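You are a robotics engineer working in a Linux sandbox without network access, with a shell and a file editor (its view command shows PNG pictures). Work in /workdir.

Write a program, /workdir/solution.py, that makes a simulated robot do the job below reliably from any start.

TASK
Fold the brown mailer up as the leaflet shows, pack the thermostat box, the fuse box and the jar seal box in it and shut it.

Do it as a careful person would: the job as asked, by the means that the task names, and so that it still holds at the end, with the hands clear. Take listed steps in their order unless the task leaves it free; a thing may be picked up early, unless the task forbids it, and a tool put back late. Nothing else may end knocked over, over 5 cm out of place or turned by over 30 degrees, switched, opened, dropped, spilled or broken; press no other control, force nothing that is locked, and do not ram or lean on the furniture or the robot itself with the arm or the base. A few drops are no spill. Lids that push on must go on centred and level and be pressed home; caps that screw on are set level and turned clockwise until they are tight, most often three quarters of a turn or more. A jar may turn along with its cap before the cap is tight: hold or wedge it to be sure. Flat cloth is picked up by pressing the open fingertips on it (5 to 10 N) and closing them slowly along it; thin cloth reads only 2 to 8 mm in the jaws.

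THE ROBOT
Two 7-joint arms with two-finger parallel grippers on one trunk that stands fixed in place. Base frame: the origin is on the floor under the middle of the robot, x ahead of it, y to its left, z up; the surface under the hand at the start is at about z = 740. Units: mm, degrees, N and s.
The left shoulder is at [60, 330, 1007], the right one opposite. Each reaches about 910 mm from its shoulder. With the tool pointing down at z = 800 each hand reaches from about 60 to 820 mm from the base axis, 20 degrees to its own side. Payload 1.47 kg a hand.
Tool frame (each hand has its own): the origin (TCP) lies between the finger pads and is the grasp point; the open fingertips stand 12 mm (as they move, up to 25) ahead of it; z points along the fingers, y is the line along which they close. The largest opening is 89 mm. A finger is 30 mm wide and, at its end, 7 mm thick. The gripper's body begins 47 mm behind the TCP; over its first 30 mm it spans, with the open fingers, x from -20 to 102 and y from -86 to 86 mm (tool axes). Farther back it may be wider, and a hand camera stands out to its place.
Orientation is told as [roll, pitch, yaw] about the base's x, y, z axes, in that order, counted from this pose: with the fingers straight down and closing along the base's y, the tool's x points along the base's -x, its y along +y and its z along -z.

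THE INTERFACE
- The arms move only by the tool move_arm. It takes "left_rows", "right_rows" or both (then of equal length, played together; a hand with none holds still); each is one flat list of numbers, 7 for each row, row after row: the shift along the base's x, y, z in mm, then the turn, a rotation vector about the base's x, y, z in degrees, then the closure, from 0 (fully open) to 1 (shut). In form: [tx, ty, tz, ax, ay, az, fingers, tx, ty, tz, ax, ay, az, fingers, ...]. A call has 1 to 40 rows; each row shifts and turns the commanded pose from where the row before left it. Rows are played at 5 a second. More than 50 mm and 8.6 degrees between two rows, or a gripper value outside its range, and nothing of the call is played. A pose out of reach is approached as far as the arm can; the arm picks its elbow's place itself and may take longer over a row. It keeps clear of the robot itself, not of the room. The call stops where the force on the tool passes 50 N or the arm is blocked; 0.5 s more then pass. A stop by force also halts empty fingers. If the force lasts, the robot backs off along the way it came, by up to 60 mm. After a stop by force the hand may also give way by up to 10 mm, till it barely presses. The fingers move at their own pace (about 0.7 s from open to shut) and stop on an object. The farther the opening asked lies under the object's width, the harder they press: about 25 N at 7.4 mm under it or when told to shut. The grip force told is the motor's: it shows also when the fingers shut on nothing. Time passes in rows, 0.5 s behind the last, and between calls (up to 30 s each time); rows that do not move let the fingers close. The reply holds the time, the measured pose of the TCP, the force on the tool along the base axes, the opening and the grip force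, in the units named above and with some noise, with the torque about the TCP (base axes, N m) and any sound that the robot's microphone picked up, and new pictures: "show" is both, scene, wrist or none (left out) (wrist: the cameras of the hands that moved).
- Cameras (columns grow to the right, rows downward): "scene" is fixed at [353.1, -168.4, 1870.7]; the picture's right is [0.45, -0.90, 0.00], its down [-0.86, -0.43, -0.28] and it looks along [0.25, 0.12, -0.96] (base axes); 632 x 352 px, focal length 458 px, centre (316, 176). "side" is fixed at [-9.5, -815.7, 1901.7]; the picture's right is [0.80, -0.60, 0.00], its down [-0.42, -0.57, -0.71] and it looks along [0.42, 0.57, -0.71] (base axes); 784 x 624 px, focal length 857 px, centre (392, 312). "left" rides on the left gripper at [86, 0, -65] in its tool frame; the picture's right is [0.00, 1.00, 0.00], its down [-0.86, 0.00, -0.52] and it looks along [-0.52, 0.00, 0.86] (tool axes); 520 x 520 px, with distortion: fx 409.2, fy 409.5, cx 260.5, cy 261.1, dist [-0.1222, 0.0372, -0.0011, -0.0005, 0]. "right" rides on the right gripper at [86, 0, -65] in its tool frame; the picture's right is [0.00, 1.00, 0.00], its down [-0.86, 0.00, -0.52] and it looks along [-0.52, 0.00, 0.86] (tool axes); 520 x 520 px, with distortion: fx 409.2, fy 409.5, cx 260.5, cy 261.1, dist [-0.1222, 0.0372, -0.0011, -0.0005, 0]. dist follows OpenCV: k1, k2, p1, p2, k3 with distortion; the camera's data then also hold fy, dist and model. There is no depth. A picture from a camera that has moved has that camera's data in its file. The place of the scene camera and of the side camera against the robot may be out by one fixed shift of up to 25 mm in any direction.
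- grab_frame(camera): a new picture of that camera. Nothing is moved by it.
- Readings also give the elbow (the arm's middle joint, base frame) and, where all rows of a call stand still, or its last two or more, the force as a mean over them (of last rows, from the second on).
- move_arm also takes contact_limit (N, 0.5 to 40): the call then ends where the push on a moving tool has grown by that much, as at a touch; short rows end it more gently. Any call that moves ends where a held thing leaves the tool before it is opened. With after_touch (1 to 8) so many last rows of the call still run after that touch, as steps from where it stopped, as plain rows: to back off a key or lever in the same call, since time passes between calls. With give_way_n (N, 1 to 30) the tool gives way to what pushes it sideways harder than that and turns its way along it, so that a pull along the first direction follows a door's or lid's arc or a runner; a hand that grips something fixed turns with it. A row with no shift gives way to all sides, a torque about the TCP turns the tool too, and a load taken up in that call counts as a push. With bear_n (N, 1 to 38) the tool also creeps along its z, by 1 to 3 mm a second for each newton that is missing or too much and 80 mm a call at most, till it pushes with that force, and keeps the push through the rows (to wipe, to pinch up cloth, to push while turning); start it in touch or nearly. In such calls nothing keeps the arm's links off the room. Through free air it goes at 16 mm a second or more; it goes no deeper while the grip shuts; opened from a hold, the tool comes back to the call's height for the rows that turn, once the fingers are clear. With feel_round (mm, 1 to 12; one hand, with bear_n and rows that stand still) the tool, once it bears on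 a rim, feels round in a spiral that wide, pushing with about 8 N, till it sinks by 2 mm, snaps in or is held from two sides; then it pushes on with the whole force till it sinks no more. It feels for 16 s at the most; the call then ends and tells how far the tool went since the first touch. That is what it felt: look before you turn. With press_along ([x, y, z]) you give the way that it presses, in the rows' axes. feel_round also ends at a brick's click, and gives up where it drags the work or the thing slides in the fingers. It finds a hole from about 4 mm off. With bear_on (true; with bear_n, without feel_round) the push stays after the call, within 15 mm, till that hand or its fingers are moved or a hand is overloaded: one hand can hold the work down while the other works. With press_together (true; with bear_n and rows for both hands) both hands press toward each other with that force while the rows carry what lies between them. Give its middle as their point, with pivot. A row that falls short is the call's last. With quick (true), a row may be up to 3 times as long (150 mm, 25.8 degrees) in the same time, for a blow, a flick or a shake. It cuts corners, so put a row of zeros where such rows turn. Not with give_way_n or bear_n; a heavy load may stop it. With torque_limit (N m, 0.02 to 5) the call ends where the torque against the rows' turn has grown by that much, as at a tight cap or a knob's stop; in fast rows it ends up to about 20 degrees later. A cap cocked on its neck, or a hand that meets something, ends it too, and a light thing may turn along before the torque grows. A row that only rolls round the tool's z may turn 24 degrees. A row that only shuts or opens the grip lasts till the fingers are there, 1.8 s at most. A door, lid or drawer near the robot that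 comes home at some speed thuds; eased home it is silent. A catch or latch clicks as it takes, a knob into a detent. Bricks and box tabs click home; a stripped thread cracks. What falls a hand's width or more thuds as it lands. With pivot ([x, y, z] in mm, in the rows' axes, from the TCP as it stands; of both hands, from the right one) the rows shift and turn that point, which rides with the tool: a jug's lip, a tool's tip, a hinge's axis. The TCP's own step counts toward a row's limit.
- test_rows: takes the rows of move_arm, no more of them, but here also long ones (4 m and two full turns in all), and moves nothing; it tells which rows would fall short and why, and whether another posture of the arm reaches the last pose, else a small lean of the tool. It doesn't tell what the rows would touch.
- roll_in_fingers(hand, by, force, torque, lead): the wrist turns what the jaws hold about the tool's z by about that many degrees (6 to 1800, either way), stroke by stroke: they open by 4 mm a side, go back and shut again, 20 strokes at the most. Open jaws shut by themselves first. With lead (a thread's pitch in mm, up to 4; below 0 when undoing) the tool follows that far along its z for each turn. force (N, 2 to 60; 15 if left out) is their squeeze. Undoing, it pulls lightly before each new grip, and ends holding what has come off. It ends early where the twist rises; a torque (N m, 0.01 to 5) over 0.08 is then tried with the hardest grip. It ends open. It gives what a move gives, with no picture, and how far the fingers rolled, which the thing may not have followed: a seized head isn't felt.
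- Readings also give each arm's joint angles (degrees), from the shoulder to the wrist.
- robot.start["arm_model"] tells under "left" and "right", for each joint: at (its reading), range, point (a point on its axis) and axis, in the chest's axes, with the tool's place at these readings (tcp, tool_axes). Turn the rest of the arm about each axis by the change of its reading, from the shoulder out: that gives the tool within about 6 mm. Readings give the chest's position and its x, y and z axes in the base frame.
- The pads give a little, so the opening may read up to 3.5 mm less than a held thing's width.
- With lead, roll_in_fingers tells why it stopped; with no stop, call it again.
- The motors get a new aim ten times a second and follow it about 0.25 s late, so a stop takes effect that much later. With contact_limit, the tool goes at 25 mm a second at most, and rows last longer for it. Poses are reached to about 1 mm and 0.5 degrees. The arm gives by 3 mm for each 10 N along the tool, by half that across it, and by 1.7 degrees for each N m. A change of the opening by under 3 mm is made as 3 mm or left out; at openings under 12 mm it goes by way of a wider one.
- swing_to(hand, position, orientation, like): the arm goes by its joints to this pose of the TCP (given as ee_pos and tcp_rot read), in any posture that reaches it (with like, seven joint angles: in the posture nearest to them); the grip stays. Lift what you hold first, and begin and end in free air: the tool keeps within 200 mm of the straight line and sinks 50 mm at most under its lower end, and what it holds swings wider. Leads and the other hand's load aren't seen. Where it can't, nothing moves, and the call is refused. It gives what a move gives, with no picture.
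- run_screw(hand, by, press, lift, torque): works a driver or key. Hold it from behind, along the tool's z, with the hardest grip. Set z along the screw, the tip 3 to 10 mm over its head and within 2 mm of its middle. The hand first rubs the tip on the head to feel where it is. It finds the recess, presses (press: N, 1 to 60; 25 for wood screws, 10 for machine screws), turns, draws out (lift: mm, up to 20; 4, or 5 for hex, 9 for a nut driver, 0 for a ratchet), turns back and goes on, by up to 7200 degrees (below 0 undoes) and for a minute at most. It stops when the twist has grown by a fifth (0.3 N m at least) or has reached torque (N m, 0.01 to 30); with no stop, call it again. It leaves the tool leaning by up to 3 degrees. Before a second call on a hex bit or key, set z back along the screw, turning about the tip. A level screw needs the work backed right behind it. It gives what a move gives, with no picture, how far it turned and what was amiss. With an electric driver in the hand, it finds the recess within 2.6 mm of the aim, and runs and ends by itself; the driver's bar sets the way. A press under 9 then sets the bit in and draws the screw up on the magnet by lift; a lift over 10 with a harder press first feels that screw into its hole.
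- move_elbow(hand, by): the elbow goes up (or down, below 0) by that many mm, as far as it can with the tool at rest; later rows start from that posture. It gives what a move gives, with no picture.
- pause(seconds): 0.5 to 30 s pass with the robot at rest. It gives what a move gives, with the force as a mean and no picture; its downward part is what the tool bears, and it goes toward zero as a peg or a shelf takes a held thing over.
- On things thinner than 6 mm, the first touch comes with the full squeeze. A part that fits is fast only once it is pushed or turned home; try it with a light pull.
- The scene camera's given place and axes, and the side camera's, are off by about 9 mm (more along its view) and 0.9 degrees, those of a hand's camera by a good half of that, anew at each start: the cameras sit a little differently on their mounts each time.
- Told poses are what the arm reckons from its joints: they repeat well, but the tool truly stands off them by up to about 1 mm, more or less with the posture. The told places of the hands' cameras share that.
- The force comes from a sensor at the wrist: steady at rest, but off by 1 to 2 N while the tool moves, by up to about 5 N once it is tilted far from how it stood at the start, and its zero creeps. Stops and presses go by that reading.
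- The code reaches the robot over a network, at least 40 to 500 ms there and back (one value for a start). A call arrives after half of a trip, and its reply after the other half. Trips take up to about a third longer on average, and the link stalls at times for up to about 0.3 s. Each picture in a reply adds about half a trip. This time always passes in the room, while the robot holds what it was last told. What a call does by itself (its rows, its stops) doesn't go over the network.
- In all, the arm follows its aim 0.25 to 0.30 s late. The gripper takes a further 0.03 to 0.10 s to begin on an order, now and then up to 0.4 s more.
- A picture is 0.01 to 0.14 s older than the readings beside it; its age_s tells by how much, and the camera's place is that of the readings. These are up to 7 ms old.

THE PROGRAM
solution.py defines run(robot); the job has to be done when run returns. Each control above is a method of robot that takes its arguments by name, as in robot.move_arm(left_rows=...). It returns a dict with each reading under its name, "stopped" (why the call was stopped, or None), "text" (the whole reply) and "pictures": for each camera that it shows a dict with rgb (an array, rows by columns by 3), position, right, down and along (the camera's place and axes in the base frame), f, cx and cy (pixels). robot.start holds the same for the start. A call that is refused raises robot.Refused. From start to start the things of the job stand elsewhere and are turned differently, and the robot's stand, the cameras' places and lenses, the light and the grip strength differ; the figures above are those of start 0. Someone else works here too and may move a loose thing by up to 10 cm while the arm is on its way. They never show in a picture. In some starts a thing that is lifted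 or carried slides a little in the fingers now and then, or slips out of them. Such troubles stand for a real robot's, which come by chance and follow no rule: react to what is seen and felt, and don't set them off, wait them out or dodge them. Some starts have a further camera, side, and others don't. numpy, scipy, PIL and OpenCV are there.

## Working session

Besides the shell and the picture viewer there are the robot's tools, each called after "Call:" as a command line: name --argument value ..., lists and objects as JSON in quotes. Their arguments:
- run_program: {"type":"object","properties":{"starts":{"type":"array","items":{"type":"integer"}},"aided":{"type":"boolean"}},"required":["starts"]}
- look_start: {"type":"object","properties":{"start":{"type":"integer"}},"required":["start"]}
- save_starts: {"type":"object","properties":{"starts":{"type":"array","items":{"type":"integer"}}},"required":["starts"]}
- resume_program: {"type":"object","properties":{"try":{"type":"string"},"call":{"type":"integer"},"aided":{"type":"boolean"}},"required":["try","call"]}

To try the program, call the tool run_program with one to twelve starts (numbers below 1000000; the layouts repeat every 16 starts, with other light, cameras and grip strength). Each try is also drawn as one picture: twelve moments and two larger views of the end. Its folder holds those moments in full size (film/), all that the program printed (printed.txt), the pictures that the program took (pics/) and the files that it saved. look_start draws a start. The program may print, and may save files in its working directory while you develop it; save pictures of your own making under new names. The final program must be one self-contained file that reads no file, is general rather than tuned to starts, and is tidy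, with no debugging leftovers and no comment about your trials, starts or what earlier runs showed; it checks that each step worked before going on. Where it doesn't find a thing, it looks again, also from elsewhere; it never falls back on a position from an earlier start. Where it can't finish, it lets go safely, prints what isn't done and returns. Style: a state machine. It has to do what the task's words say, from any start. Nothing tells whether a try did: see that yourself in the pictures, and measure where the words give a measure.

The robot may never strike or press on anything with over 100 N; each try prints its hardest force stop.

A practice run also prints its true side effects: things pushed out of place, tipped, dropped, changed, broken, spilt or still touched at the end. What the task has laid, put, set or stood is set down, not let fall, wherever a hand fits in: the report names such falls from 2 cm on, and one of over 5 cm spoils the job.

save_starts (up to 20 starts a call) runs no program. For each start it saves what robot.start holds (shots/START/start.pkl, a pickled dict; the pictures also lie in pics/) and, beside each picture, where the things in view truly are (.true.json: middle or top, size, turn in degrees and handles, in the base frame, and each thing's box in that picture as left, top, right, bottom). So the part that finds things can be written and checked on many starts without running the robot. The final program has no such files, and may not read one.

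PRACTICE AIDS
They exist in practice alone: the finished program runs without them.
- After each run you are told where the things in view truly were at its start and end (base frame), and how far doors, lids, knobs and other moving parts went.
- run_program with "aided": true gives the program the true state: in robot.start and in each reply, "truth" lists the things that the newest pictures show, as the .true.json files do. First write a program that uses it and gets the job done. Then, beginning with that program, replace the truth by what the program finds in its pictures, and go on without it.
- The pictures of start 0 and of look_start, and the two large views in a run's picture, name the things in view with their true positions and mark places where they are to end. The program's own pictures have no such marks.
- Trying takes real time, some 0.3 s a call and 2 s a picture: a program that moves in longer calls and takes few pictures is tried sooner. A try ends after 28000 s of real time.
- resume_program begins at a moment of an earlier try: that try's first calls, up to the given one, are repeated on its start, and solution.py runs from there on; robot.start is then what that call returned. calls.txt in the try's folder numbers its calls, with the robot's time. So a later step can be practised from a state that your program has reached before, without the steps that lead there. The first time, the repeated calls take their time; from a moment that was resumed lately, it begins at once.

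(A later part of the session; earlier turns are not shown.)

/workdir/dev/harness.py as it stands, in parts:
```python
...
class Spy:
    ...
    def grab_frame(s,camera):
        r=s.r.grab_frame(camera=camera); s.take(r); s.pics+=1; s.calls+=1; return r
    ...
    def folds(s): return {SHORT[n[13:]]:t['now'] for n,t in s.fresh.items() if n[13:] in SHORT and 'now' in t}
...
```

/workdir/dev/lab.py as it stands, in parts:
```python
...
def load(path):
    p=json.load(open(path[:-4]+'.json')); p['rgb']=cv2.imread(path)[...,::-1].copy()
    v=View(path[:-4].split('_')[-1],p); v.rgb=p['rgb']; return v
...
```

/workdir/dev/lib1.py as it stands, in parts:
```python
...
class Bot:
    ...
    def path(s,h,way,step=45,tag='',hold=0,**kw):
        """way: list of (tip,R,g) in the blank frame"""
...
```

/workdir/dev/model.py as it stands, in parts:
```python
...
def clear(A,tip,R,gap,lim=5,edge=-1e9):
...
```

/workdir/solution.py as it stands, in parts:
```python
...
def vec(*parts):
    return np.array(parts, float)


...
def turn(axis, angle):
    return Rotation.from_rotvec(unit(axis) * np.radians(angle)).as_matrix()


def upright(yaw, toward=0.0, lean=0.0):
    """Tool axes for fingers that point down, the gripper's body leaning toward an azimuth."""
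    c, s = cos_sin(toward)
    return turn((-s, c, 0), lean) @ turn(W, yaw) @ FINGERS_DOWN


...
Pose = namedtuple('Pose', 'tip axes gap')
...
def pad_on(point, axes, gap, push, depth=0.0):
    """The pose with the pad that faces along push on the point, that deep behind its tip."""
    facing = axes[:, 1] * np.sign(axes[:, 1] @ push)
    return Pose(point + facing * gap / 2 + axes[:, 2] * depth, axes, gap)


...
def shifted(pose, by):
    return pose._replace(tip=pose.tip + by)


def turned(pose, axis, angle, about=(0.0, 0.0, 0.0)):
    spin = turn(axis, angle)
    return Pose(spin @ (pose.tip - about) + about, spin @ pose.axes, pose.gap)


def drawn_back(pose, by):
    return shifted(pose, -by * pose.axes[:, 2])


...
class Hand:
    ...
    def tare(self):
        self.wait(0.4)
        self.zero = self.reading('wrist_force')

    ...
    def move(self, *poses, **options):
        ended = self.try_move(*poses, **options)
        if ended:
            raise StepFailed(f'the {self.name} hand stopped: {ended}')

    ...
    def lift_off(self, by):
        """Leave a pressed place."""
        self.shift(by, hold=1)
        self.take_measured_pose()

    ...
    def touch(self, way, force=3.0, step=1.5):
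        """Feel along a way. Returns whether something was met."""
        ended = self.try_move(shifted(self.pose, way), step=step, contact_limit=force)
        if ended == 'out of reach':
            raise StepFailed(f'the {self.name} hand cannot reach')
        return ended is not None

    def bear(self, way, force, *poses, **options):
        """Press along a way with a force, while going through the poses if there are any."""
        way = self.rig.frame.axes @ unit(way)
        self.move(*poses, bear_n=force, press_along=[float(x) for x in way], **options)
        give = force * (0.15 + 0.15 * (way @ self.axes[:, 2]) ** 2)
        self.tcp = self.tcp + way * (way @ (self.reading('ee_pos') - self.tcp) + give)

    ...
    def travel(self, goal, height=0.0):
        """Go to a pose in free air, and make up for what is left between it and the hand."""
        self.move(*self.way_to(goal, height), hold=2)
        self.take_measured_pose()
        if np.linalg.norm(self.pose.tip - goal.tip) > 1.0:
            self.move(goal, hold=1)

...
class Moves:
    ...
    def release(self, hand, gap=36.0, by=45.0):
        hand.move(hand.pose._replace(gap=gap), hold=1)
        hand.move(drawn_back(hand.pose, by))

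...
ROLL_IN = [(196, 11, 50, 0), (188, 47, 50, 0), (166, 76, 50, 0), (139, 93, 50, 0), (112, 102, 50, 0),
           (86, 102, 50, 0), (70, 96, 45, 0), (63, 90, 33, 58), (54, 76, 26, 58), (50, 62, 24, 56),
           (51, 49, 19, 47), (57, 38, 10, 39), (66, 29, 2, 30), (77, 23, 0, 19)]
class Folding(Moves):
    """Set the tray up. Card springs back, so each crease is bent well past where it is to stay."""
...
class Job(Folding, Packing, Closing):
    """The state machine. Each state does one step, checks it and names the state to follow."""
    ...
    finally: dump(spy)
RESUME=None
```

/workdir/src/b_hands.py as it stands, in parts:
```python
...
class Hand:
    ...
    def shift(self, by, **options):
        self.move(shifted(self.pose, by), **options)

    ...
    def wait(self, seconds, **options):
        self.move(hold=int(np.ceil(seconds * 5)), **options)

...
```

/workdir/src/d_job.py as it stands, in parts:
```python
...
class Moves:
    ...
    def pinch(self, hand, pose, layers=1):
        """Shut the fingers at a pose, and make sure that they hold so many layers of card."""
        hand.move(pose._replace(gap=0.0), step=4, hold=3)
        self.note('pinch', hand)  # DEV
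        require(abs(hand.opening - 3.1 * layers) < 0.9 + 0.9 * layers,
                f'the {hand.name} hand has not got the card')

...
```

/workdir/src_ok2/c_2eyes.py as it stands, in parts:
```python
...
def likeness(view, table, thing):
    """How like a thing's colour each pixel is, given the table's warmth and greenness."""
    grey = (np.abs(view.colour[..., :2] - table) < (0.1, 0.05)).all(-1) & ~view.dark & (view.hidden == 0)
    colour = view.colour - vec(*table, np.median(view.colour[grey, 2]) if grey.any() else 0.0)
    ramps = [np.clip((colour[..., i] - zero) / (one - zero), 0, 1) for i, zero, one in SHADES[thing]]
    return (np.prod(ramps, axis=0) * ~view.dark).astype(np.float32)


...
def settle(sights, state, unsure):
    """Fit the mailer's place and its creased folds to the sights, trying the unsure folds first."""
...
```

```bash
cd /workdir && cat > dev/replay.py <<'E'
"""offline replay of the follow entries of a run"""
import sys; sys.path.insert(0,'/workdir/dev')
from lab import *
import lab
SH={'front wall':'front','back wall':'back','lid':'lid','tuck flap':'tuck'}
for n,s in(('left',1),('right',-1)):
    SH.update({f'{n} front ear':('front ear',s),f'{n} back ear':('back ear',s),f'{n} outer wall':('outer',s),f'{n} wall top':('top',s),f'{n} inner wall':('inner',s),f'{n} lid wing':('wing',s)})
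def entries(run):
    d=glob.glob(f'/workdir/runs/{run}*')[0]; log=pickle.load(open(d+'/log.pkl','rb')); vs={}
    files=sorted(f for f in glob.glob(d+'/pics/*.png') if not f.split('/')[-1].startswith('000'))
    for e in log:
        if e[0]=='view': vs[e[1]]=(files[e[1]-1],e[3])
    def view(i):
        v=load(vs[i][0]); v.hidden=np.unpackbits(vs[i][1])[:v.dark.size].reshape(v.dark.shape); v.index=i; return v
    for e in log:
        if e[0]=='follow':
            _,idx,guess,unsure,T,table=e; views=[view(i) for i in idx]
            m=T.get('brown mailer'); tf={SH[n[13:]]:t['now'] for n,t in T.items() if n[13:] in SH and 'now' in t}
            yield dict(idx=idx,guess=guess,unsure=unsure,place=m and np.array([*m['centre'][:2],m['yaw']+90]),folds=tf,sights=[(v,likeness(v,table[v.camera],'card')) for v in views])
def err(s,e): return np.array([s['x'],s['y'],s['heading']])-e['place']
if __name__=='__main__':
    for e in entries(sys.argv[1]):
        g={**e['guess'],**{k:v for k,v in e['folds'].items() if abs(v)>3}}
        s,sh=settle(e['sights'],g,{})
        print(e['idx'][0],''.join(v.camera[0] for v,_ in e['sights']),err(s,e),f'{sh:.2f}','|',*[err(settle([x],s,{})[0],e) for x in e['sights']])
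E
time python3 dev/replay.py 050_start0 | head -36
```

```text
9 sl [-0.4  1.  -0.2] 0.93 | [ 0.2  1.5 -0.5] [0.6 0.4 0.5]
11 sl [0.1 2.4 0.3] 0.95 | [-0.1  2.7  0.1] [0.2 2.3 0.3]
13 sl [-0.8  1.1  0.7] 0.93 | [-0.   2.7  0.1] [-0.3  1.   1.2]
15 sl [ 0.2  2.2 -0.3] 0.96 | [ 0.   2.6 -0.4] [ 0.4  2.1 -0.2]
17 sl [-0.3  2.4 -0.3] 0.96 | [-0.1  2.5 -0.3] [-4.4  1.6  0.8]
19 sr [-1.7  2.9 -0.4] 0.90 | [-1.   3.5 -0.6] [-2.1  2.6 -0.3]
21 sr [ 0.3  2.1 -0.4] 0.97 | [ 0.1  2.7 -0.2] [-0.5 -0.3 -0.6]
23 sl [ 0.3  1.9 -0.5] 0.97 | [ 0.5  2.2 -0.6] [ 0.3  1.9 -0.4]
26 slr [-14.   -0.8  -7. ] 0.27 | [0.5 2.7 0. ] [0.5 2.5 0.1] [-1.7  2.3 -0.3]
29 sl [0.7 1.6 0.2] 0.91 | [0.4 2.6 0.1] [ 2.1 -0.7 -0. ]
31 sr [-1.6  2.3 -0.4] 0.85 | [ 0.3  3.2 -0.5] [-1.9  2.3 -0.3]
33 sr [-1.5  2.5 -0.4] 0.94 | [ 0.5  2.6 -0.6] [-1.7  2.5 -0.4]
35 slr [-0.7  2.7 -0.3] 0.91 | [ 0.1  2.4 -0.5] [ 0.5  2.1 -0.1] [-1.6  3.1 -0.2]
38 sl [ 0.4  0.7 -0.1] 0.99 | [ 0.2  2.3 -0.4] [ 0.8 -0.9 -0.1]
40 sr [-1.5  3.2 -0.2] 0.94 | [ 0.2  2.3 -0.4] [-1.7  3.2 -0.1]
42 sr [-1.5  3.1 -0.2] 0.94 | [ 0.2  2.2 -0.3] [-1.7  3.2 -0.1]
44 sr [-0.8  2.9 -0.3] 0.95 | [-1.1  2.5 -0.6] [-2.3  5.   0.1]
46 sl [ 0.5  1.7 -0.4] 0.93 | [-0.3  2.  -0.8] [ 0.5  1.6 -0.4]
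48 sl [ 0.5  2.3 -0.4] 0.91 | [-0.2  2.4 -0.9] [ 0.5  2.3 -0.4]
50 slr [-0.6  2.7 -0.7] 0.93 | [-0.1  2.4 -0.8] [ 0.5  2.1 -0.4] [-1.6  3.3 -0.5]
53 sr [-0.5  2.5 -0.8] 0.97 | [ 0.   2.3 -0.7] [-1.5  5.2 -0.7]
55 sl [ 0.2  1.5 -0.3] 0.92 | [ 0.2  1.8 -0.5] [ 0.2  1.5 -0.3]
57 sl [0.4 1.7 0.1] 0.92 | [ 0.6  1.8 -0.1] [0.4 1.8 0.1]
59 slr [-0.6  2.1 -0.1] 0.91 | [ 0.1  1.7 -0.2] [0.7 1.4 0.2] [-2.   2.8  0.1]
62 sr [-0.8  1.2 -0.3] 0.95 | [-0.7  1.5 -0.5] [-1.2  1.2 -0.1]
64 sl [ 0.2  1.9 -0.2] 0.93 | [-0.7  2.3 -0.7] [ 0.2  1.9 -0.2]
66 sl [ 0.9  2.1 -0.2] 0.93 | [-0.2  2.4 -0.8] [ 0.9  2.1 -0.2]
68 sl [ 0.6  1.5 -0.6] 0.94 | [ 0.6  0.9 -1. ] [ 0.7  1.5 -0.6]
70 sl [ 1.1 -0.2 -0.3] 0.96 | [ 0.8  2.2 -0.8] [ 1.1 -0.2 -0.3]
72 sr [-0.9  2.9 -0.5] 0.94 | [ 0.8  1.7 -0.6] [-1.   3.  -0.5]
74 slr [ 0.4  2.5 -0.7] 0.95 | [ 0.9  2.1 -0.9] [ 1.3  2.  -0.5] [-0.4  3.5 -0.8]
77 sl [ 0.9  0.3 -0.6] 0.73 | [ 1.   1.8 -0.9] [ 0.9  0.3 -0.6]
79 sr [-1.5  3.4 -0.2] 0.67 | [-0.   1.2 -0.2] [-1.7  3.7 -0.2]
81 slr [-0.2  2.6  0.1] 0.94 | [ 0.6  1.6 -0.1] [0.8 1.7 0.2] [-1.1  3.7 -0.1]
84 sl [0.9 0.2 0.3] 0.89 | [ 0.6  2.1 -0.4] [0.9 0.2 0.3]
86 sr [-1.4  3.4 -0.1] 0.87 | [ 0.1  2.2 -0.2] [-1.6  3.7 -0.2]
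real	0m18.025s
user	0m19.485s
sys	0m0.332s
```

```bash
cd /workdir && cat > build.sh <<'E'
#!/bin/bash
# usage: [EXP=file] build.sh [final | RUN STATE [nth]]   -> solution.py
cd /workdir
if [ "$1" = final ]; then cat src/[a-h]_*.py | grep -v '# DEV' > solution.py
else cat src/[a-h]_*.py dev/harness.py $EXP > solution.py
python3 - "$@" >> solution.py <<'PY'
import sys,pickle,glob
if len(sys.argv)<3: print('RESUME=None')
else:
    d=glob.glob(f'/workdir/runs/{sys.argv[1]}*')[0]; f=glob.glob(d+'/**/log.pkl',recursive=True)[0]
    e=[e for e in pickle.load(open(f,'rb')) if e[0]=='state' and e[1]==sys.argv[2]][int(sys.argv[3]) if len(sys.argv)>3 else 0]
    print('RESUME=',repr(pickle.dumps(e))); print('resume',d,'after move',e[2],file=sys.stderr)
PY
fi
python3 -c "import ast;ast.parse(open('/workdir/solution.py').read())"
E
cat > dev/exp_side.py <<'E'

OUT=7.0
def _fsw(self, hand, holder):
    side = hand.side
    def at(v, w, lean, gap):
        axes = turn(U, -side * lean) @ upright(180, 180, 20)
        return drawn_back(pad_on(vec(0, side * (v+OUT), w), axes, gap, side * V), 5)
    def show(tag):
        spy=self.rig.robot; spy.grab_frame('scene'); f=spy.folds(); c='R' if side<0 else 'L'
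        print(tag,'F',hand.force,'gap',hand.opening,'folds',[f.get(k) for k in (c+'O',c+'T',c+'I','e'+c+'F','e'+c+'B')],spy.fresh['brown mailer']['centre'][:2],self.rig.sounds[-1:])
    self.rig.sounds.clear()
    level, first = holder.pose, at(*ROLL_IN[0])
    hand.travel(shifted(first, vec(0, side * 40, 25)), 110); hand.tare()
    holder.move(turned(level, U, side * 10, vec(0, -side * 94, 0)), step=3, hold=1)
    hand.move(shifted(first, side * 30 * V), first, step=8)
    holder.move(level, step=3)
    for key in ROLL_IN[1:]:
        hand.move(at(*key), step=6, hold=1); show(key)
    hand.move(at(89.5, 23, 0, 0),step=4,hold=3); show('pinch')
    self.release(hand, 30.0, 55.0); show('free')
    hand.move(Pose(vec(-4, side * (86+OUT), 76), upright(180, 180, 20), 0.0), hold=2)
    hand.tare(); hand.touch(-20 * W, 3.0); hand.bear(-W, 18.0, hold=6); hand.lift_off(40 * W); show('pressed')
    raise SystemExit
def _side(self,hand):
    try: _old_side(self,hand)
    except SystemExit: pass
Folding.fold_side_wall=_fsw; _old_side=Job.side; Job.side=_side
Job.slide_to_boxes=lambda s:'done'
E
EXP=dev/exp_side.py ./build.sh 050_start0 right_side
```

```text
resume /workdir/runs/050_start0 after move 258
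```

Call:
resume_program --try "050_start0" --call 258 --aided true

```text
start 0: the program ran to its end; ended at 694 s after 55 calls; force stops 0; side effects: parcel front is still touched; picture: runs/051_start0/film.png
truly, at the start (base frame, mm): brown mailer middle [551.0, 137.0, 741.0], turned -112.0 degrees; thermostat box middle [724.0, -325.0, 758.0], turned -130.0 degrees; brown mailer inside top [555.0, 135.0, 743.0], turned -112.0 degrees; fuse box middle [663.0, -273.0, 758.0], turned -130.0 degrees; jar seal box middle [602.0, -222.0, 758.0], turned -130.0 degrees; brown mailer front wall middle [480.0, 166.0, 741.0], turned to 0.0 degrees (shut 90.0, open 0.0); brown mailer right front ear middle [438.0, 63.0, 741.0], turned to -0.0 degrees (shut 90.0, open 0.0); brown mailer left front ear middle [523.0, 268.0, 741.0], turned to -0.0 degrees (shut 90.0, open 0.0); brown mailer right outer wall middle [505.0, 23.0, 741.0], turned to -0.0 degrees (shut 90.0, open 0.0); brown mailer right wall top middle [493.0, -7.0, 741.0], turned to -0.0 degrees (shut 90.0, open 0.0); brown mailer left outer wall middle [598.0, 250.0, 741.0], turned to -0.0 degrees (shut 90.0, open 0.0); brown mailer back wall middle [624.0, 107.0, 741.0], turned to -0.0 degrees (shut 90.0, open 0.0); brown mailer right inner wall middle [481.0, -36.0, 741.0], turned to -0.0 degrees (shut 90.0, open 0.0); brown mailer left wall top middle [610.0, 280.0, 741.0], turned to -0.0 degrees (shut 90.0, open 0.0); brown mailer right back ear middle [580.0, 5.0, 741.0], turned to 0.0 degrees (shut 90.0, open 0.0); brown mailer left back ear middle [664.0, 210.0, 741.0], turned to 0.0 degrees (shut 90.0, open 0.0)
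truly, at the end (base frame, mm): brown mailer middle [558.0, 203.0, 742.0], turned -77.0 degrees; thermostat box middle [724.0, -325.0, 758.0], turned -130.0 degrees; brown mailer inside top [562.0, 204.0, 743.0], turned -77.0 degrees; fuse box middle [663.0, -273.0, 758.0], turned -130.0 degrees; jar seal box middle [602.0, -222.0, 758.0], turned -130.0 degrees; brown mailer front wall middle [510.0, 192.0, 770.0], turned to 89.4 degrees (shut 90.0, open 0.0); brown mailer right inner wall middle [583.0, 101.0, 810.0], turned to 35.4 degrees (shut 90.0, open 0.0); brown mailer left front ear middle [510.0, 284.0, 770.0], turned to 89.4 degrees (shut 90.0, open 0.0); brown mailer right lid wing middle [632.0, 114.0, 847.0], turned to 1.0 degrees (shut 90.0, open 0.0); brown mailer left wall top middle [538.0, 291.0, 800.0], turned to 94.1 degrees (shut 90.0, open 0.0); brown mailer left inner wall middle [538.0, 287.0, 771.0], turned to 85.2 degrees (shut 90.0, open 0.0); brown mailer right wall top middle [588.0, 78.0, 790.0], turned to 57.0 degrees (shut 90.0, open 0.0); brown mailer left outer wall middle [537.0, 294.0, 771.0], turned to 89.5 degrees (shut 90.0, open 0.0); brown mailer right front ear middle [552.0, 107.0, 769.0], turned to 85.6 degrees (shut 90.0, open 0.0); brown mailer right outer wall middle [584.0, 94.0, 764.0], turned to 51.3 degrees (shut 90.0, open 0.0); brown mailer right back ear middle [607.0, 120.0, 769.0], turned to 85.2 degrees (shut 90.0, open 0.0)
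truly, parts that move: brown mailer front wall turns from 90 (shut) to 0 (open) degrees: 0 at the start, 0 to 150.4 on the way, 89.4 at the end; brown mailer right front ear turns from 90 (shut) to 0 (open) degrees: -0 at the start, -40.7 to 158.2 on the way, 85.6 at the end; brown mailer left front ear turns from 90 (shut) to 0 (open) degrees: -0 at the start, -40.7 to 153.6 on the way, 89.4 at the end; brown mailer right outer wall turns from 90 (shut) to 0 (open) degrees: -0 at the start, -0 to 90.4 on the way, 51.3 at the end; brown mailer right wall top turns from 90 (shut) to 0 (open) degrees: -0 at the start, -0 to 98.5 on the way, 57 at the end; brown mailer left outer wall turns from 90 (shut) to 0 (open) degrees: -0 at the start, -0 to 90.4 on the way, 89.5 at the end; brown mailer back wall turns from 90 (shut) to 0 (open) degrees: -0 at the start, -0 to 156 on the way, 88.6 at the end; brown mailer right inner wall turns from 90 (shut) to 0 (open) degrees: -0 at the start, -0 to 64.5 on the way, 35.4 at the end
STATE right_side t=607 #258 
    see p1 sl [558.8 202.8  13.6] err [ 0.8 -0.2 -0.4] 0.94 eRF=22/85 LT=60/94 LI=90/85
pinch t=626 #267 l [-50.7  29.   31.5] F [ 0.4 -1.2  0.3] gap 2.7 
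    see p3 sr [557.7 206.6  13.1] err [-0.3  3.6 -0.9] 0.95 eRF=22/85 eRB=92/82 LT=60/94 LI=90/85
(188, 47, 50, 0) F [ 0.1 -0.2 -0.9] gap 0.0 folds [25.7, 8.1, 7.1, None, None] [558.0, 203.0] []
(166, 76, 50, 0) F [ 0.3 -0.4 -0.5] gap 0.0 folds [43.4, 7.8, 6.9, None, None] [558.0, 203.0] []
(139, 93, 50, 0) F [-0.1 -0.4 -0.6] gap 0.0 folds [58.7, 7.6, 6.8, None, None] [558.0, 203.0] []
(112, 102, 50, 0) F [ 0.3 -0.7 -0.4] gap 0.0 folds [74.6, 7.1, 6.3, 87.9, None] [558.0, 203.0] []
(86, 102, 50, 0) F [ 0.5 -0.7 -0.1] gap 0.0 folds [89.1, 6.8, 6.0, 89.4, None] [558.0, 203.0] []
(70, 96, 45, 0) F [ 0.1 -1.6  0.9] gap 0.0 folds [90.4, 19.4, 12.8, 90.0, 90.0] [558.0, 204.0] []
(63, 90, 33, 58) F [ 0.4 -0.7  1.9] gap 58.1 folds [90.4, 33.2, 12.7, 90.0, 90.0] [558.0, 203.0] []
(54, 76, 26, 58) F [-0.5 -0.8  1.4] gap 58.1 folds [90.4, 56.2, 11.6, 90.0, 90.0] [559.0, 203.0] []
(50, 62, 24, 56) F [-0.2  0.1  1.6] gap 55.1 folds [90.1, 78.8, 11.2, 89.6, 89.6] [558.0, 203.0] []
(51, 49, 19, 47) F [-0.   0.4  1.1] gap 47.5 folds [89.1, 98.1, 9.4, 89.4, 89.3] [558.0, 203.0] []
(57, 38, 10, 39) F [-0.7  1.2  1.9] gap 37.6 folds [89.1, 98.5, 29.9, 89.3, 89.3] [559.0, 203.0] []
(66, 29, 2, 30) F [0.3 1.6 2.9] gap 31.2 folds [88.9, 98.3, 48.4, 89.3, 89.3] [559.0, 203.0] []
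(77, 23, 0, 19) F [-0.9  3.   8.4] gap 20.1 folds [89.0, 98.4, 62.0, 89.3, 89.3] [558.0, 203.0] []
pinch F [1.1 6.1 7.7] gap 19.8 folds [89.0, 96.6, 64.5, 89.3, 89.3] [559.0, 201.0] []
free F [ 0.1 -0.3  0.1] gap 29.6 folds [59.4, 64.1, 38.5, 86.5, 86.2] [558.0, 203.0] []
pressed F [ 0.   0.1 -0.1] gap 0.0 folds [51.3, 57.0, 35.4, 85.6, 85.2] [558.0, 203.0] []
STATE slide_to_boxes t=694 #313 
The mailer is folded, packed and shut.
```

```bash
cd /workdir && python3 - <<'E'
s=open('dev/exp_side.py').read()
s=s.replace("OUT=7.0","OUT=0.0\nROLL_IN[-2:]=[(62,26,2,36),(68,20,0,30),(74,22,0,24),(80,25,0,17)]")
s=s.replace("hand.move(at(*key), step=6, hold=1); show(key)","hand.move(at(*key), step=6, hold=1); key[1]<40 and show(key)")
s=s.replace("at(89.5, 23, 0, 0),step=4,hold=3); show('pinch')","at(89.5, 27, 0, 0),step=4,hold=3); show('pinch'); hand.shift(-10*W,step=2,hold=2); show('down')")
open('dev/exp_side.py','w').write(s)
E
EXP=dev/exp_side.py ./build.sh 050_start0 right_side
```

```text
resume /workdir/runs/050_start0 after move 258
```

Call:
resume_program --try "050_start0" --call 258 --aided true

```text
start 0: the program ran to its end; ended at 696 s after 52 calls; force stops 0; side effects: parcel front is still touched; picture: runs/052_start0/film.png
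truly, at the start (base frame, mm): brown mailer middle [551.0, 137.0, 741.0], turned -112.0 degrees; thermostat box middle [724.0, -325.0, 758.0], turned -130.0 degrees; brown mailer inside top [555.0, 135.0, 743.0], turned -112.0 degrees; fuse box middle [663.0, -273.0, 758.0], turned -130.0 degrees; jar seal box middle [602.0, -222.0, 758.0], turned -130.0 degrees; brown mailer front wall middle [480.0, 166.0, 741.0], turned to 0.0 degrees (shut 90.0, open 0.0); brown mailer right front ear middle [438.0, 63.0, 741.0], turned to -0.0 degrees (shut 90.0, open 0.0); brown mailer left front ear middle [523.0, 268.0, 741.0], turned to -0.0 degrees (shut 90.0, open 0.0); brown mailer right outer wall middle [505.0, 23.0, 741.0], turned to -0.0 degrees (shut 90.0, open 0.0); brown mailer right wall top middle [493.0, -7.0, 741.0], turned to -0.0 degrees (shut 90.0, open 0.0); brown mailer left outer wall middle [598.0, 250.0, 741.0], turned to -0.0 degrees (shut 90.0, open 0.0); brown mailer back wall middle [624.0, 107.0, 741.0], turned to -0.0 degrees (shut 90.0, open 0.0); brown mailer right inner wall middle [481.0, -36.0, 741.0], turned to -0.0 degrees (shut 90.0, open 0.0); brown mailer left wall top middle [610.0, 280.0, 741.0], turned to -0.0 degrees (shut 90.0, open 0.0); brown mailer right back ear middle [580.0, 5.0, 741.0], turned to 0.0 degrees (shut 90.0, open 0.0); brown mailer left back ear middle [664.0, 210.0, 741.0], turned to 0.0 degrees (shut 90.0, open 0.0)
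truly, at the end (base frame, mm): brown mailer middle [558.0, 205.0, 742.0], turned -76.0 degrees; thermostat box middle [724.0, -325.0, 758.0], turned -130.0 degrees; brown mailer inside top [562.0, 205.0, 743.0], turned -76.0 degrees; fuse box middle [663.0, -273.0, 758.0], turned -130.0 degrees; jar seal box middle [602.0, -222.0, 758.0], turned -130.0 degrees; brown mailer front wall middle [510.0, 193.0, 771.0], turned to 89.1 degrees (shut 90.0, open 0.0); brown mailer right inner wall middle [583.0, 105.0, 810.0], turned to 37.0 degrees (shut 90.0, open 0.0); brown mailer left front ear middle [509.0, 285.0, 769.0], turned to 89.4 degrees (shut 90.0, open 0.0); brown mailer right lid wing middle [631.0, 117.0, 848.0], turned to 1.0 degrees (shut 90.0, open 0.0); brown mailer left wall top middle [536.0, 292.0, 799.0], turned to 94.2 degrees (shut 90.0, open 0.0); brown mailer left inner wall middle [537.0, 289.0, 771.0], turned to 85.1 degrees (shut 90.0, open 0.0); brown mailer left outer wall middle [536.0, 295.0, 771.0], turned to 89.5 degrees (shut 90.0, open 0.0); brown mailer right wall top middle [589.0, 80.0, 791.0], turned to 58.1 degrees (shut 90.0, open 0.0); brown mailer right front ear middle [553.0, 109.0, 770.0], turned to 85.4 degrees (shut 90.0, open 0.0); brown mailer right back ear middle [607.0, 122.0, 770.0], turned to 85.4 degrees (shut 90.0, open 0.0); brown mailer right outer wall middle [585.0, 96.0, 765.0], turned to 51.8 degrees (shut 90.0, open 0.0)
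truly, parts that move: brown mailer front wall turns from 90 (shut) to 0 (open) degrees: 0 at the start, 0 to 89.4 on the way, 89.1 at the end; brown mailer right front ear turns from 90 (shut) to 0 (open) degrees: -0 at the start, -0 to 90 on the way, 85.4 at the end; brown mailer left front ear turns from 90 (shut) to 0 (open) degrees: -0 at the start, -0 to 89.4 on the way, 89.4 at the end; brown mailer right outer wall turns from 90 (shut) to 0 (open) degrees: -0 at the start, -0 to 90.4 on the way, 51.8 at the end; brown mailer right wall top turns from 90 (shut) to 0 (open) degrees: -0 at the start, -0 to 99.3 on the way, 58.1 at the end; brown mailer left outer wall turns from 90 (shut) to 0 (open) degrees: -0 at the start, -0 to 89.5 on the way, 89.5 at the end; brown mailer back wall turns from 90 (shut) to 0 (open) degrees: -0 at the start, -0 to 88.6 on the way, 88.6 at the end; brown mailer right inner wall turns from 90 (shut) to 0 (open) degrees: -0 at the start, -0 to 65.3 on the way, 37 at the end
STATE right_side t=607 #258 
    see p1 sl [558.9 202.9  13.7] err [ 0.9 -0.1 -0.3] 0.94 eRF=22/85 LT=60/94 LI=90/85
pinch t=626 #267 l [-50.9  30.3  30.6] F [ 0.8 -1.1  0.2] gap 2.7 
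    see p3 sr [557.8 207.3  13.4] err [-1.2  3.3 -0.6] 0.95 eRF=22/85 eRB=92/82 LT=60/94 LI=90/85
(57, 38, 10, 39) F [ 0.2 -2.2  2.4] gap 39.5 folds [90.4, 98.9, 23.5, 90.0, 90.0] [558.0, 205.0] []
(62, 26, 2, 36) F [ 0.9 -2.9  5.9] gap 35.7 folds [90.4, 99.3, 40.0, 89.8, 89.8] [558.0, 207.0] []
(68, 20, 0, 30) F [-0.7 -3.4  8.3] gap 30.0 folds [90.3, 99.3, 47.5, 89.7, 89.7] [558.0, 207.0] []
(74, 22, 0, 24) F [ 0.  -1.2  5.8] gap 24.3 folds [90.1, 99.0, 53.8, 89.6, 89.6] [558.0, 206.0] []
(80, 25, 0, 17) F [-0.2 -1.   3.1] gap 20.1 folds [89.0, 98.2, 62.3, 89.3, 89.3] [558.0, 205.0] []
pinch F [-0.8  1.2  2.3] gap 19.8 folds [89.0, 96.2, 64.9, 89.3, 89.3] [558.0, 205.0] []
down F [-5.3 -1.7 14.2] gap 19.8 folds [89.0, 96.0, 65.3, 89.3, 89.3] [559.0, 205.0] []
free F [ 0.5 -0.   0.4] gap 30.0 folds [66.1, 64.6, 38.9, 87.2, 87.0] [558.0, 204.0] []
pressed F [ 0.4  0.2 -0.4] gap 0.0 folds [51.8, 58.1, 37.0, 85.4, 85.4] [558.0, 204.0] []
STATE slide_to_boxes t=695 #310 
The mailer is folded, packed and shut.
```

```bash
cd /workdir; grep -h -E 'pinch|press|click' runs/03[0-9]*/printed.txt runs/04[0-8]*/printed.txt 2>/dev/null | grep -i -E 'side|roll|gap (9|1[0-9])\.' | cut -c1-200 | head -24
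```

```text
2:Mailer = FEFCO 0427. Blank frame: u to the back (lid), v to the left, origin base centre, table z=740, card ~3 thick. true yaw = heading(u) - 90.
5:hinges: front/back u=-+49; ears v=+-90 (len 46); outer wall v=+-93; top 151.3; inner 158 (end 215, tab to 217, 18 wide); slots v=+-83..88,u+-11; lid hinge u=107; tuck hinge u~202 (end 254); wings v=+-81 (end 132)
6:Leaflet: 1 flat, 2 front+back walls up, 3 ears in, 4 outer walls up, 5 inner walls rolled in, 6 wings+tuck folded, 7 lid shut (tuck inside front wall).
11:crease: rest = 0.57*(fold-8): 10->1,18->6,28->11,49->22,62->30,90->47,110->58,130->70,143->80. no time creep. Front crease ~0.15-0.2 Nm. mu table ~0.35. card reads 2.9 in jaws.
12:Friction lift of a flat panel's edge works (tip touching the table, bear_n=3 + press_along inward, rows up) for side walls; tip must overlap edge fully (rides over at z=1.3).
17:table edge parallel to y: x approx per start 0:450 1:500 2:490 3:535 4:450 5:495 6:440 7:455 8:505 9:455 10:455 11:450 12:425 13:515 14:435 15:485. leaflet foot ~410 behind edge. Board ~285x125, 10 thick.
21:1 back wall: R pins base (open, lean fwd 35); L friction-lifts left wing with pad of lower finger, leans, slides in, pinches wing (yaw 180), drives lid hinge on its arc to 120 (lid -15), R off, on to ~155 (strut on table, no holder needed), back, release ->
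24:4 side wall: pass 1 friction lift + pinch/pre-crease; pass 2 V-block with open jaws (B on outer wall, A on inner), rotate to vertical, descend + squeeze -> click. Left by L (R pins base), then L pinches finished wall, R does right side.
28:dev/model.py = offline panels/gripper clearance (clear, hands, draw). ori(yaw,toward,lean): body leans TOWARD azimuth. Working pose idea: x_c in 545..580, y_c=max(200,board+252), heading 0; one primitive lift_edge (touch table or depth -6) for wing/front/si
```

View /workdir/runs/050_start0/pics/014_left.png

```text
The path /workdir/runs/050_start0/pics/014_left.png does not exist. Please provide a valid path.
```

```bash
cd /workdir
python3 - <<'E'
s=open('dev/exp_side.py').read()
s=s.replace("ROLL_IN[-2:]=[(62,26,2,36),(68,20,0,30),(74,22,0,24),(80,25,0,17)]","ROLL_IN[-4:]=[(51,49,19,56),(55,36,10,52),(61,24,2,46),(67,20,0,40),(75,24,0,34),(83,29,0,28),(90,33,0,22)]")
s=s.replace("at(89.5, 27, 0, 0)","at(89.5, 33, 0, 0)")
open('dev/exp_side.py','w').write(s)
E
EXP=dev/exp_side.py ./build.sh 050_start0 right_side
```

```text
resume /workdir/runs/050_start0 after move 258
```

Call:
resume_program --try "050_start0" --call 258 --aided true

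```text
start 0: the program ran to its end; ended at 697 s after 53 calls; force stops 0; side effects: parcel front is still touched; picture: runs/053_start0/film.png
truly, at the start (base frame, mm): brown mailer middle [551.0, 137.0, 741.0], turned -112.0 degrees; thermostat box middle [724.0, -325.0, 758.0], turned -130.0 degrees; brown mailer inside top [555.0, 135.0, 743.0], turned -112.0 degrees; fuse box middle [663.0, -273.0, 758.0], turned -130.0 degrees; jar seal box middle [602.0, -222.0, 758.0], turned -130.0 degrees; brown mailer front wall middle [480.0, 166.0, 741.0], turned to 0.0 degrees (shut 90.0, open 0.0); brown mailer right front ear middle [438.0, 63.0, 741.0], turned to -0.0 degrees (shut 90.0, open 0.0); brown mailer left front ear middle [523.0, 268.0, 741.0], turned to -0.0 degrees (shut 90.0, open 0.0); brown mailer right outer wall middle [505.0, 23.0, 741.0], turned to -0.0 degrees (shut 90.0, open 0.0); brown mailer right wall top middle [493.0, -7.0, 741.0], turned to -0.0 degrees (shut 90.0, open 0.0); brown mailer left outer wall middle [598.0, 250.0, 741.0], turned to -0.0 degrees (shut 90.0, open 0.0); brown mailer back wall middle [624.0, 107.0, 741.0], turned to -0.0 degrees (shut 90.0, open 0.0); brown mailer right inner wall middle [481.0, -36.0, 741.0], turned to -0.0 degrees (shut 90.0, open 0.0); brown mailer left wall top middle [610.0, 280.0, 741.0], turned to -0.0 degrees (shut 90.0, open 0.0); brown mailer right back ear middle [580.0, 5.0, 741.0], turned to 0.0 degrees (shut 90.0, open 0.0); brown mailer left back ear middle [664.0, 210.0, 741.0], turned to 0.0 degrees (shut 90.0, open 0.0)
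truly, at the end (base frame, mm): brown mailer middle [559.0, 203.0, 743.0], turned -77.0 degrees; thermostat box middle [724.0, -325.0, 758.0], turned -130.0 degrees; brown mailer inside top [563.0, 204.0, 745.0], turned -77.0 degrees; fuse box middle [663.0, -273.0, 758.0], turned -130.0 degrees; jar seal box middle [602.0, -222.0, 758.0], turned -130.0 degrees; brown mailer front wall middle [510.0, 192.0, 772.0], turned to 88.8 degrees (shut 90.0, open 0.0); brown mailer right inner wall middle [583.0, 103.0, 811.0], turned to 39.5 degrees (shut 90.0, open 0.0); brown mailer left front ear middle [510.0, 284.0, 770.0], turned to 89.4 degrees (shut 90.0, open 0.0); brown mailer right lid wing middle [632.0, 116.0, 850.0], turned to -0.4 degrees (shut 90.0, open 0.0); brown mailer left wall top middle [537.0, 291.0, 800.0], turned to 94.1 degrees (shut 90.0, open 0.0); brown mailer left inner wall middle [538.0, 287.0, 771.0], turned to 85.1 degrees (shut 90.0, open 0.0); brown mailer left outer wall middle [537.0, 294.0, 771.0], turned to 89.5 degrees (shut 90.0, open 0.0); brown mailer right wall top middle [589.0, 78.0, 794.0], turned to 57.7 degrees (shut 90.0, open 0.0); brown mailer right front ear middle [552.0, 107.0, 773.0], turned to 85.0 degrees (shut 90.0, open 0.0); brown mailer right back ear middle [607.0, 121.0, 773.0], turned to 85.2 degrees (shut 90.0, open 0.0); brown mailer right outer wall middle [585.0, 94.0, 768.0], turned to 50.8 degrees (shut 90.0, open 0.0)
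truly, parts that move: brown mailer front wall turns from 90 (shut) to 0 (open) degrees: 0 at the start, 0 to 90.5 on the way, 88.8 at the end; brown mailer right front ear turns from 90 (shut) to 0 (open) degrees: -0 at the start, -0 to 90 on the way, 85 at the end; brown mailer left front ear turns from 90 (shut) to 0 (open) degrees: -0 at the start, -0 to 89.4 on the way, 89.4 at the end; brown mailer right outer wall turns from 90 (shut) to 0 (open) degrees: -0 at the start, -0 to 90.4 on the way, 50.8 at the end; brown mailer right wall top turns from 90 (shut) to 0 (open) degrees: -0 at the start, -0 to 98.9 on the way, 57.7 at the end; brown mailer left outer wall turns from 90 (shut) to 0 (open) degrees: -0 at the start, -0 to 89.5 on the way, 89.5 at the end; brown mailer back wall turns from 90 (shut) to 0 (open) degrees: -0 at the start, -0 to 88.6 on the way, 88.6 at the end; brown mailer right inner wall turns from 90 (shut) to 0 (open) degrees: -0 at the start, -0 to 70.7 on the way, 39.5 at the end
STATE right_side t=607 #258 
    see p1 sl [558.7 203.   13.6] err [ 0.7 -0.  -0.4] 0.95 eRF=22/85 LT=60/94 LI=90/85
pinch t=626 #267 l [-50.1  29.6  31.3] F [ 0.5 -1.   0.3] gap 2.7 
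    see p3 sr [557.7 206.5  13.2] err [-0.3  3.5 -0.8] 0.96 eRF=22/85 eRB=92/82 LT=60/94 LI=90/85
(55, 36, 10, 52) F [0.8 0.6 2.1] gap 52.8 folds [89.6, 98.9, 24.6, 89.4, 89.4] [559.0, 203.0] []
(61, 24, 2, 46) F [-0.8 -2.6  4.7] gap 46.0 folds [89.6, 98.8, 44.1, 89.4, 89.4] [559.0, 206.0] []
(67, 20, 0, 40) F [-0.2 -3.1  6.5] gap 40.3 folds [89.5, 98.7, 53.1, 89.4, 89.4] [559.0, 206.0] []
(75, 24, 0, 34) F [ 0.5 -1.4  2.7] gap 33.8 folds [89.3, 98.4, 60.9, 89.4, 89.4] [559.0, 204.0] []
(83, 29, 0, 28) F [ 0.6  2.8 -0.3] gap 29.3 folds [89.0, 98.1, 62.4, 89.3, 89.3] [559.0, 200.0] []
(90, 33, 0, 22) F [ 0.5  6.8 -1.1] gap 23.9 folds [89.0, 97.9, 62.6, 89.3, 89.3] [560.0, 195.0] []
pinch F [-0.1 -0.3  0.3] gap 20.9 folds [89.0, 95.2, 66.4, 89.3, 89.3] [561.0, 201.0] []
down F [-0.5 -0.9  7.5] gap 20.9 folds [89.0, 94.8, 66.9, 89.3, 89.3] [560.0, 202.0] []
free F [ 0.3 -0.2  0.2] gap 30.4 folds [66.8, 62.9, 41.0, 87.7, 87.1] [559.0, 201.0] []
pressed F [ 0.6  0.7 -0.1] gap 0.0 folds [50.8, 57.7, 39.5, 85.0, 85.2] [559.0, 203.0] []
STATE slide_to_boxes t=696 #311 
The mailer is folded, packed and shut.
```

```bash
cd /workdir
python3 - <<'E'
s=open('dev/exp_side.py').read()
s=s.replace("[(51,49,19,56),(55,36,10,52),(61,24,2,46),(67,20,0,40),(75,24,0,34),(83,29,0,28),(90,33,0,22)]","[(51,49,19,50),(57,38,10,42),(66,29,2,33),(77,26,0,22)]").replace("OUT=0.0","OUT=3.0")
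s=s.replace("at(89.5, 33, 0, 0)","at(89.5, 26, 0, 0)")
s=s.replace("    holder.move(level, step=3)\n","    holder.move(turned(level,V,-11,vec(-49,0,1.4)), step=3)\n")
s=s.replace("hand.shift(-10*W,step=2,hold=2); show('down')","holder.move(level,step=3,hold=1); show('upright')")
s=s.replace("'e'+c+'B')]","'e'+c+'B','F','B')]")
open('dev/exp_side.py','w').write(s)
E
EXP=dev/exp_side.py ./build.sh 050_start0 right_side
```

```text
resume /workdir/runs/050_start0 after move 258
```

Call:
resume_program --try "050_start0" --call 258 --aided true

```text
start 0: the program ran to its end; ended at 689 s after 47 calls; force stops 0; side effects: parcel front is still touched; picture: runs/054_start0/film.png
truly, at the start (base frame, mm): brown mailer middle [551.0, 137.0, 741.0], turned -112.0 degrees; thermostat box middle [724.0, -325.0, 758.0], turned -130.0 degrees; brown mailer inside top [555.0, 135.0, 743.0], turned -112.0 degrees; fuse box middle [663.0, -273.0, 758.0], turned -130.0 degrees; jar seal box middle [602.0, -222.0, 758.0], turned -130.0 degrees; brown mailer front wall middle [480.0, 166.0, 741.0], turned to 0.0 degrees (shut 90.0, open 0.0); brown mailer right front ear middle [438.0, 63.0, 741.0], turned to -0.0 degrees (shut 90.0, open 0.0); brown mailer left front ear middle [523.0, 268.0, 741.0], turned to -0.0 degrees (shut 90.0, open 0.0); brown mailer right outer wall middle [505.0, 23.0, 741.0], turned to -0.0 degrees (shut 90.0, open 0.0); brown mailer right wall top middle [493.0, -7.0, 741.0], turned to -0.0 degrees (shut 90.0, open 0.0); brown mailer left outer wall middle [598.0, 250.0, 741.0], turned to -0.0 degrees (shut 90.0, open 0.0); brown mailer back wall middle [624.0, 107.0, 741.0], turned to -0.0 degrees (shut 90.0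, open 0.0); brown mailer right inner wall middle [481.0, -36.0, 741.0], turned to -0.0 degrees (shut 90.0, open 0.0); brown mailer left wall top middle [610.0, 280.0, 741.0], turned to -0.0 degrees (shut 90.0, open 0.0); brown mailer right back ear middle [580.0, 5.0, 741.0], turned to 0.0 degrees (shut 90.0, open 0.0); brown mailer left back ear middle [664.0, 210.0, 741.0], turned to 0.0 degrees (shut 90.0, open 0.0)
truly, at the end (base frame, mm): brown mailer middle [558.0, 204.0, 742.0], turned -76.0 degrees; thermostat box middle [724.0, -325.0, 758.0], turned -130.0 degrees; brown mailer inside top [562.0, 205.0, 743.0], turned -76.0 degrees; fuse box middle [663.0, -273.0, 758.0], turned -130.0 degrees; jar seal box middle [602.0, -222.0, 758.0], turned -130.0 degrees; brown mailer front wall middle [510.0, 192.0, 770.0], turned to 89.3 degrees (shut 90.0, open 0.0); brown mailer right wall top middle [579.0, 116.0, 800.0], turned to 94.1 degrees (shut 90.0, open 0.0); brown mailer right lid wing middle [626.0, 114.0, 848.0], turned to 1.1 degrees (shut 90.0, open 0.0); brown mailer left front ear middle [509.0, 284.0, 769.0], turned to 89.4 degrees (shut 90.0, open 0.0); brown mailer left wall top middle [536.0, 291.0, 800.0], turned to 94.2 degrees (shut 90.0, open 0.0); brown mailer left inner wall middle [537.0, 287.0, 771.0], turned to 85.1 degrees (shut 90.0, open 0.0); brown mailer left outer wall middle [536.0, 294.0, 771.0], turned to 89.5 degrees (shut 90.0, open 0.0); brown mailer right inner wall middle [579.0, 120.0, 771.0], turned to 85.2 degrees (shut 90.0, open 0.0); brown mailer right outer wall middle [580.0, 113.0, 771.0], turned to 89.5 degrees (shut 90.0, open 0.0); brown mailer right front ear middle [552.0, 109.0, 770.0], turned to 89.4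 degrees (shut 90.0, open 0.0); brown mailer right back ear middle [606.0, 123.0, 769.0], turned to 89.4 degrees (shut 90.0, open 0.0)
truly, parts that move: brown mailer front wall turns from 90 (shut) to 0 (open) degrees: 0 at the start, 0 to 91.3 on the way, 89.3 at the end; brown mailer right front ear turns from 90 (shut) to 0 (open) degrees: -0 at the start, -0 to 90.1 on the way, 89.4 at the end; brown mailer left front ear turns from 90 (shut) to 0 (open) degrees: -0 at the start, -0 to 89.4 on the way, 89.4 at the end; brown mailer right outer wall turns from 90 (shut) to 0 (open) degrees: -0 at the start, -0 to 90.4 on the way, 89.5 at the end; brown mailer right wall top turns from 90 (shut) to 0 (open) degrees: -0 at the start, -0 to 99.1 on the way, 94.1 at the end; brown mailer left outer wall turns from 90 (shut) to 0 (open) degrees: -0 at the start, -0 to 89.6 on the way, 89.5 at the end; brown mailer back wall turns from 90 (shut) to 0 (open) degrees: -0 at the start, -0 to 88.6 on the way, 88.6 at the end; brown mailer right inner wall turns from 90 (shut) to 0 (open) degrees: -0 at the start, -0 to 110.3 on the way, 85.2 at the end
STATE right_side t=607 #258 
    see p1 sl [558.8 202.9  13.7] err [ 0.8 -0.1 -0.3] 0.95 eRF=22/85 LT=60/94 LI=90/85
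pinch t=626 #267 l [-50.8  29.4  30.6] F [ 0.7 -1.2  0.1] gap 2.7 
    see p3 sr [557.4 207.   13.5] err [-0.6  3.  -0.5] 0.95 eRF=22/85 eRB=92/82 LT=60/94 LI=90/85
(57, 38, 10, 42) F [0.3 0.4 2.1] gap 40.3 folds [90.1, 99.0, 32.8, 89.5, 89.5, 88.3, None] [557.0, 203.0] []
(66, 29, 2, 33) F [-0.6  1.3  0.7] gap 32.7 folds [90.0, 98.9, 49.5, 89.5, 89.5, 88.3, None] [558.0, 202.0] []
(77, 26, 0, 22) F [-0.2  2.4  1.9] gap 22.8 folds [89.4, 98.6, 61.2, 89.4, 89.4, 88.2, None] [557.0, 202.0] []
pinch F [-1.5  2.1  3.6] gap 19.8 folds [88.9, 87.7, 77.1, 89.3, 89.3, 88.1, None] [557.0, 202.0] []
upright F [ 3.7 -0.1  1.2] gap 9.1 folds [90.0, 69.8, 110.3, 89.5, 89.5, 91.3, None] [558.0, 202.0] []
free F [ 0.2 -0.3 -0.1] gap 30.4 folds [89.6, 79.1, 100.1, 89.4, 89.4, 90.8, None] [558.0, 203.0] []
pressed F [ 0.2  0.6 -0.1] gap 0.0 folds [89.5, 94.1, 85.2, 89.4, 89.4, 89.3, None] [558.0, 204.0] ['heard: click']
STATE slide_to_boxes t=689 #305 ['heard: click']
The mailer is folded, packed and shut.
```

```bash
cd /workdir
python3 - <<'E'
s=open('dev/exp_side.py').read()
s=s.replace("OUT=3.0","OUT=0.0").replace("    holder.move(turned(level,V,-11,vec(-49,0,1.4)), step=3)\n","    holder.move(level, step=3)\n")
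s=s.replace("holder.move(level,step=3,hold=1); show('upright')","""p=hand.pose; c=vec(0,side*95,26)
    hand.wait(2.0); show('wait')
    hand.move(turned(p,U,-side*6,c),step=3,hold=2); show('roll 6')
    hand.move(turned(p,U,-side*12,c),step=3,hold=2); show('roll 12')
    hand.move(p,step=3,hold=2); show('back')
    if hand.opening>12:
        hand.move(turned(p,V,-12,c),step=3,hold=2); show('pitch')
        hand.move(p,step=3,hold=2); show('back')""")
s=s.replace("key[1]<40 and","key[1]<30 and").replace("['centre'][:2]","['centre']")
open('dev/exp_side.py','w').write(s)
E
EXP=dev/exp_side.py ./build.sh 050_start0 right_side
```

```text
resume /workdir/runs/050_start0 after move 258
```

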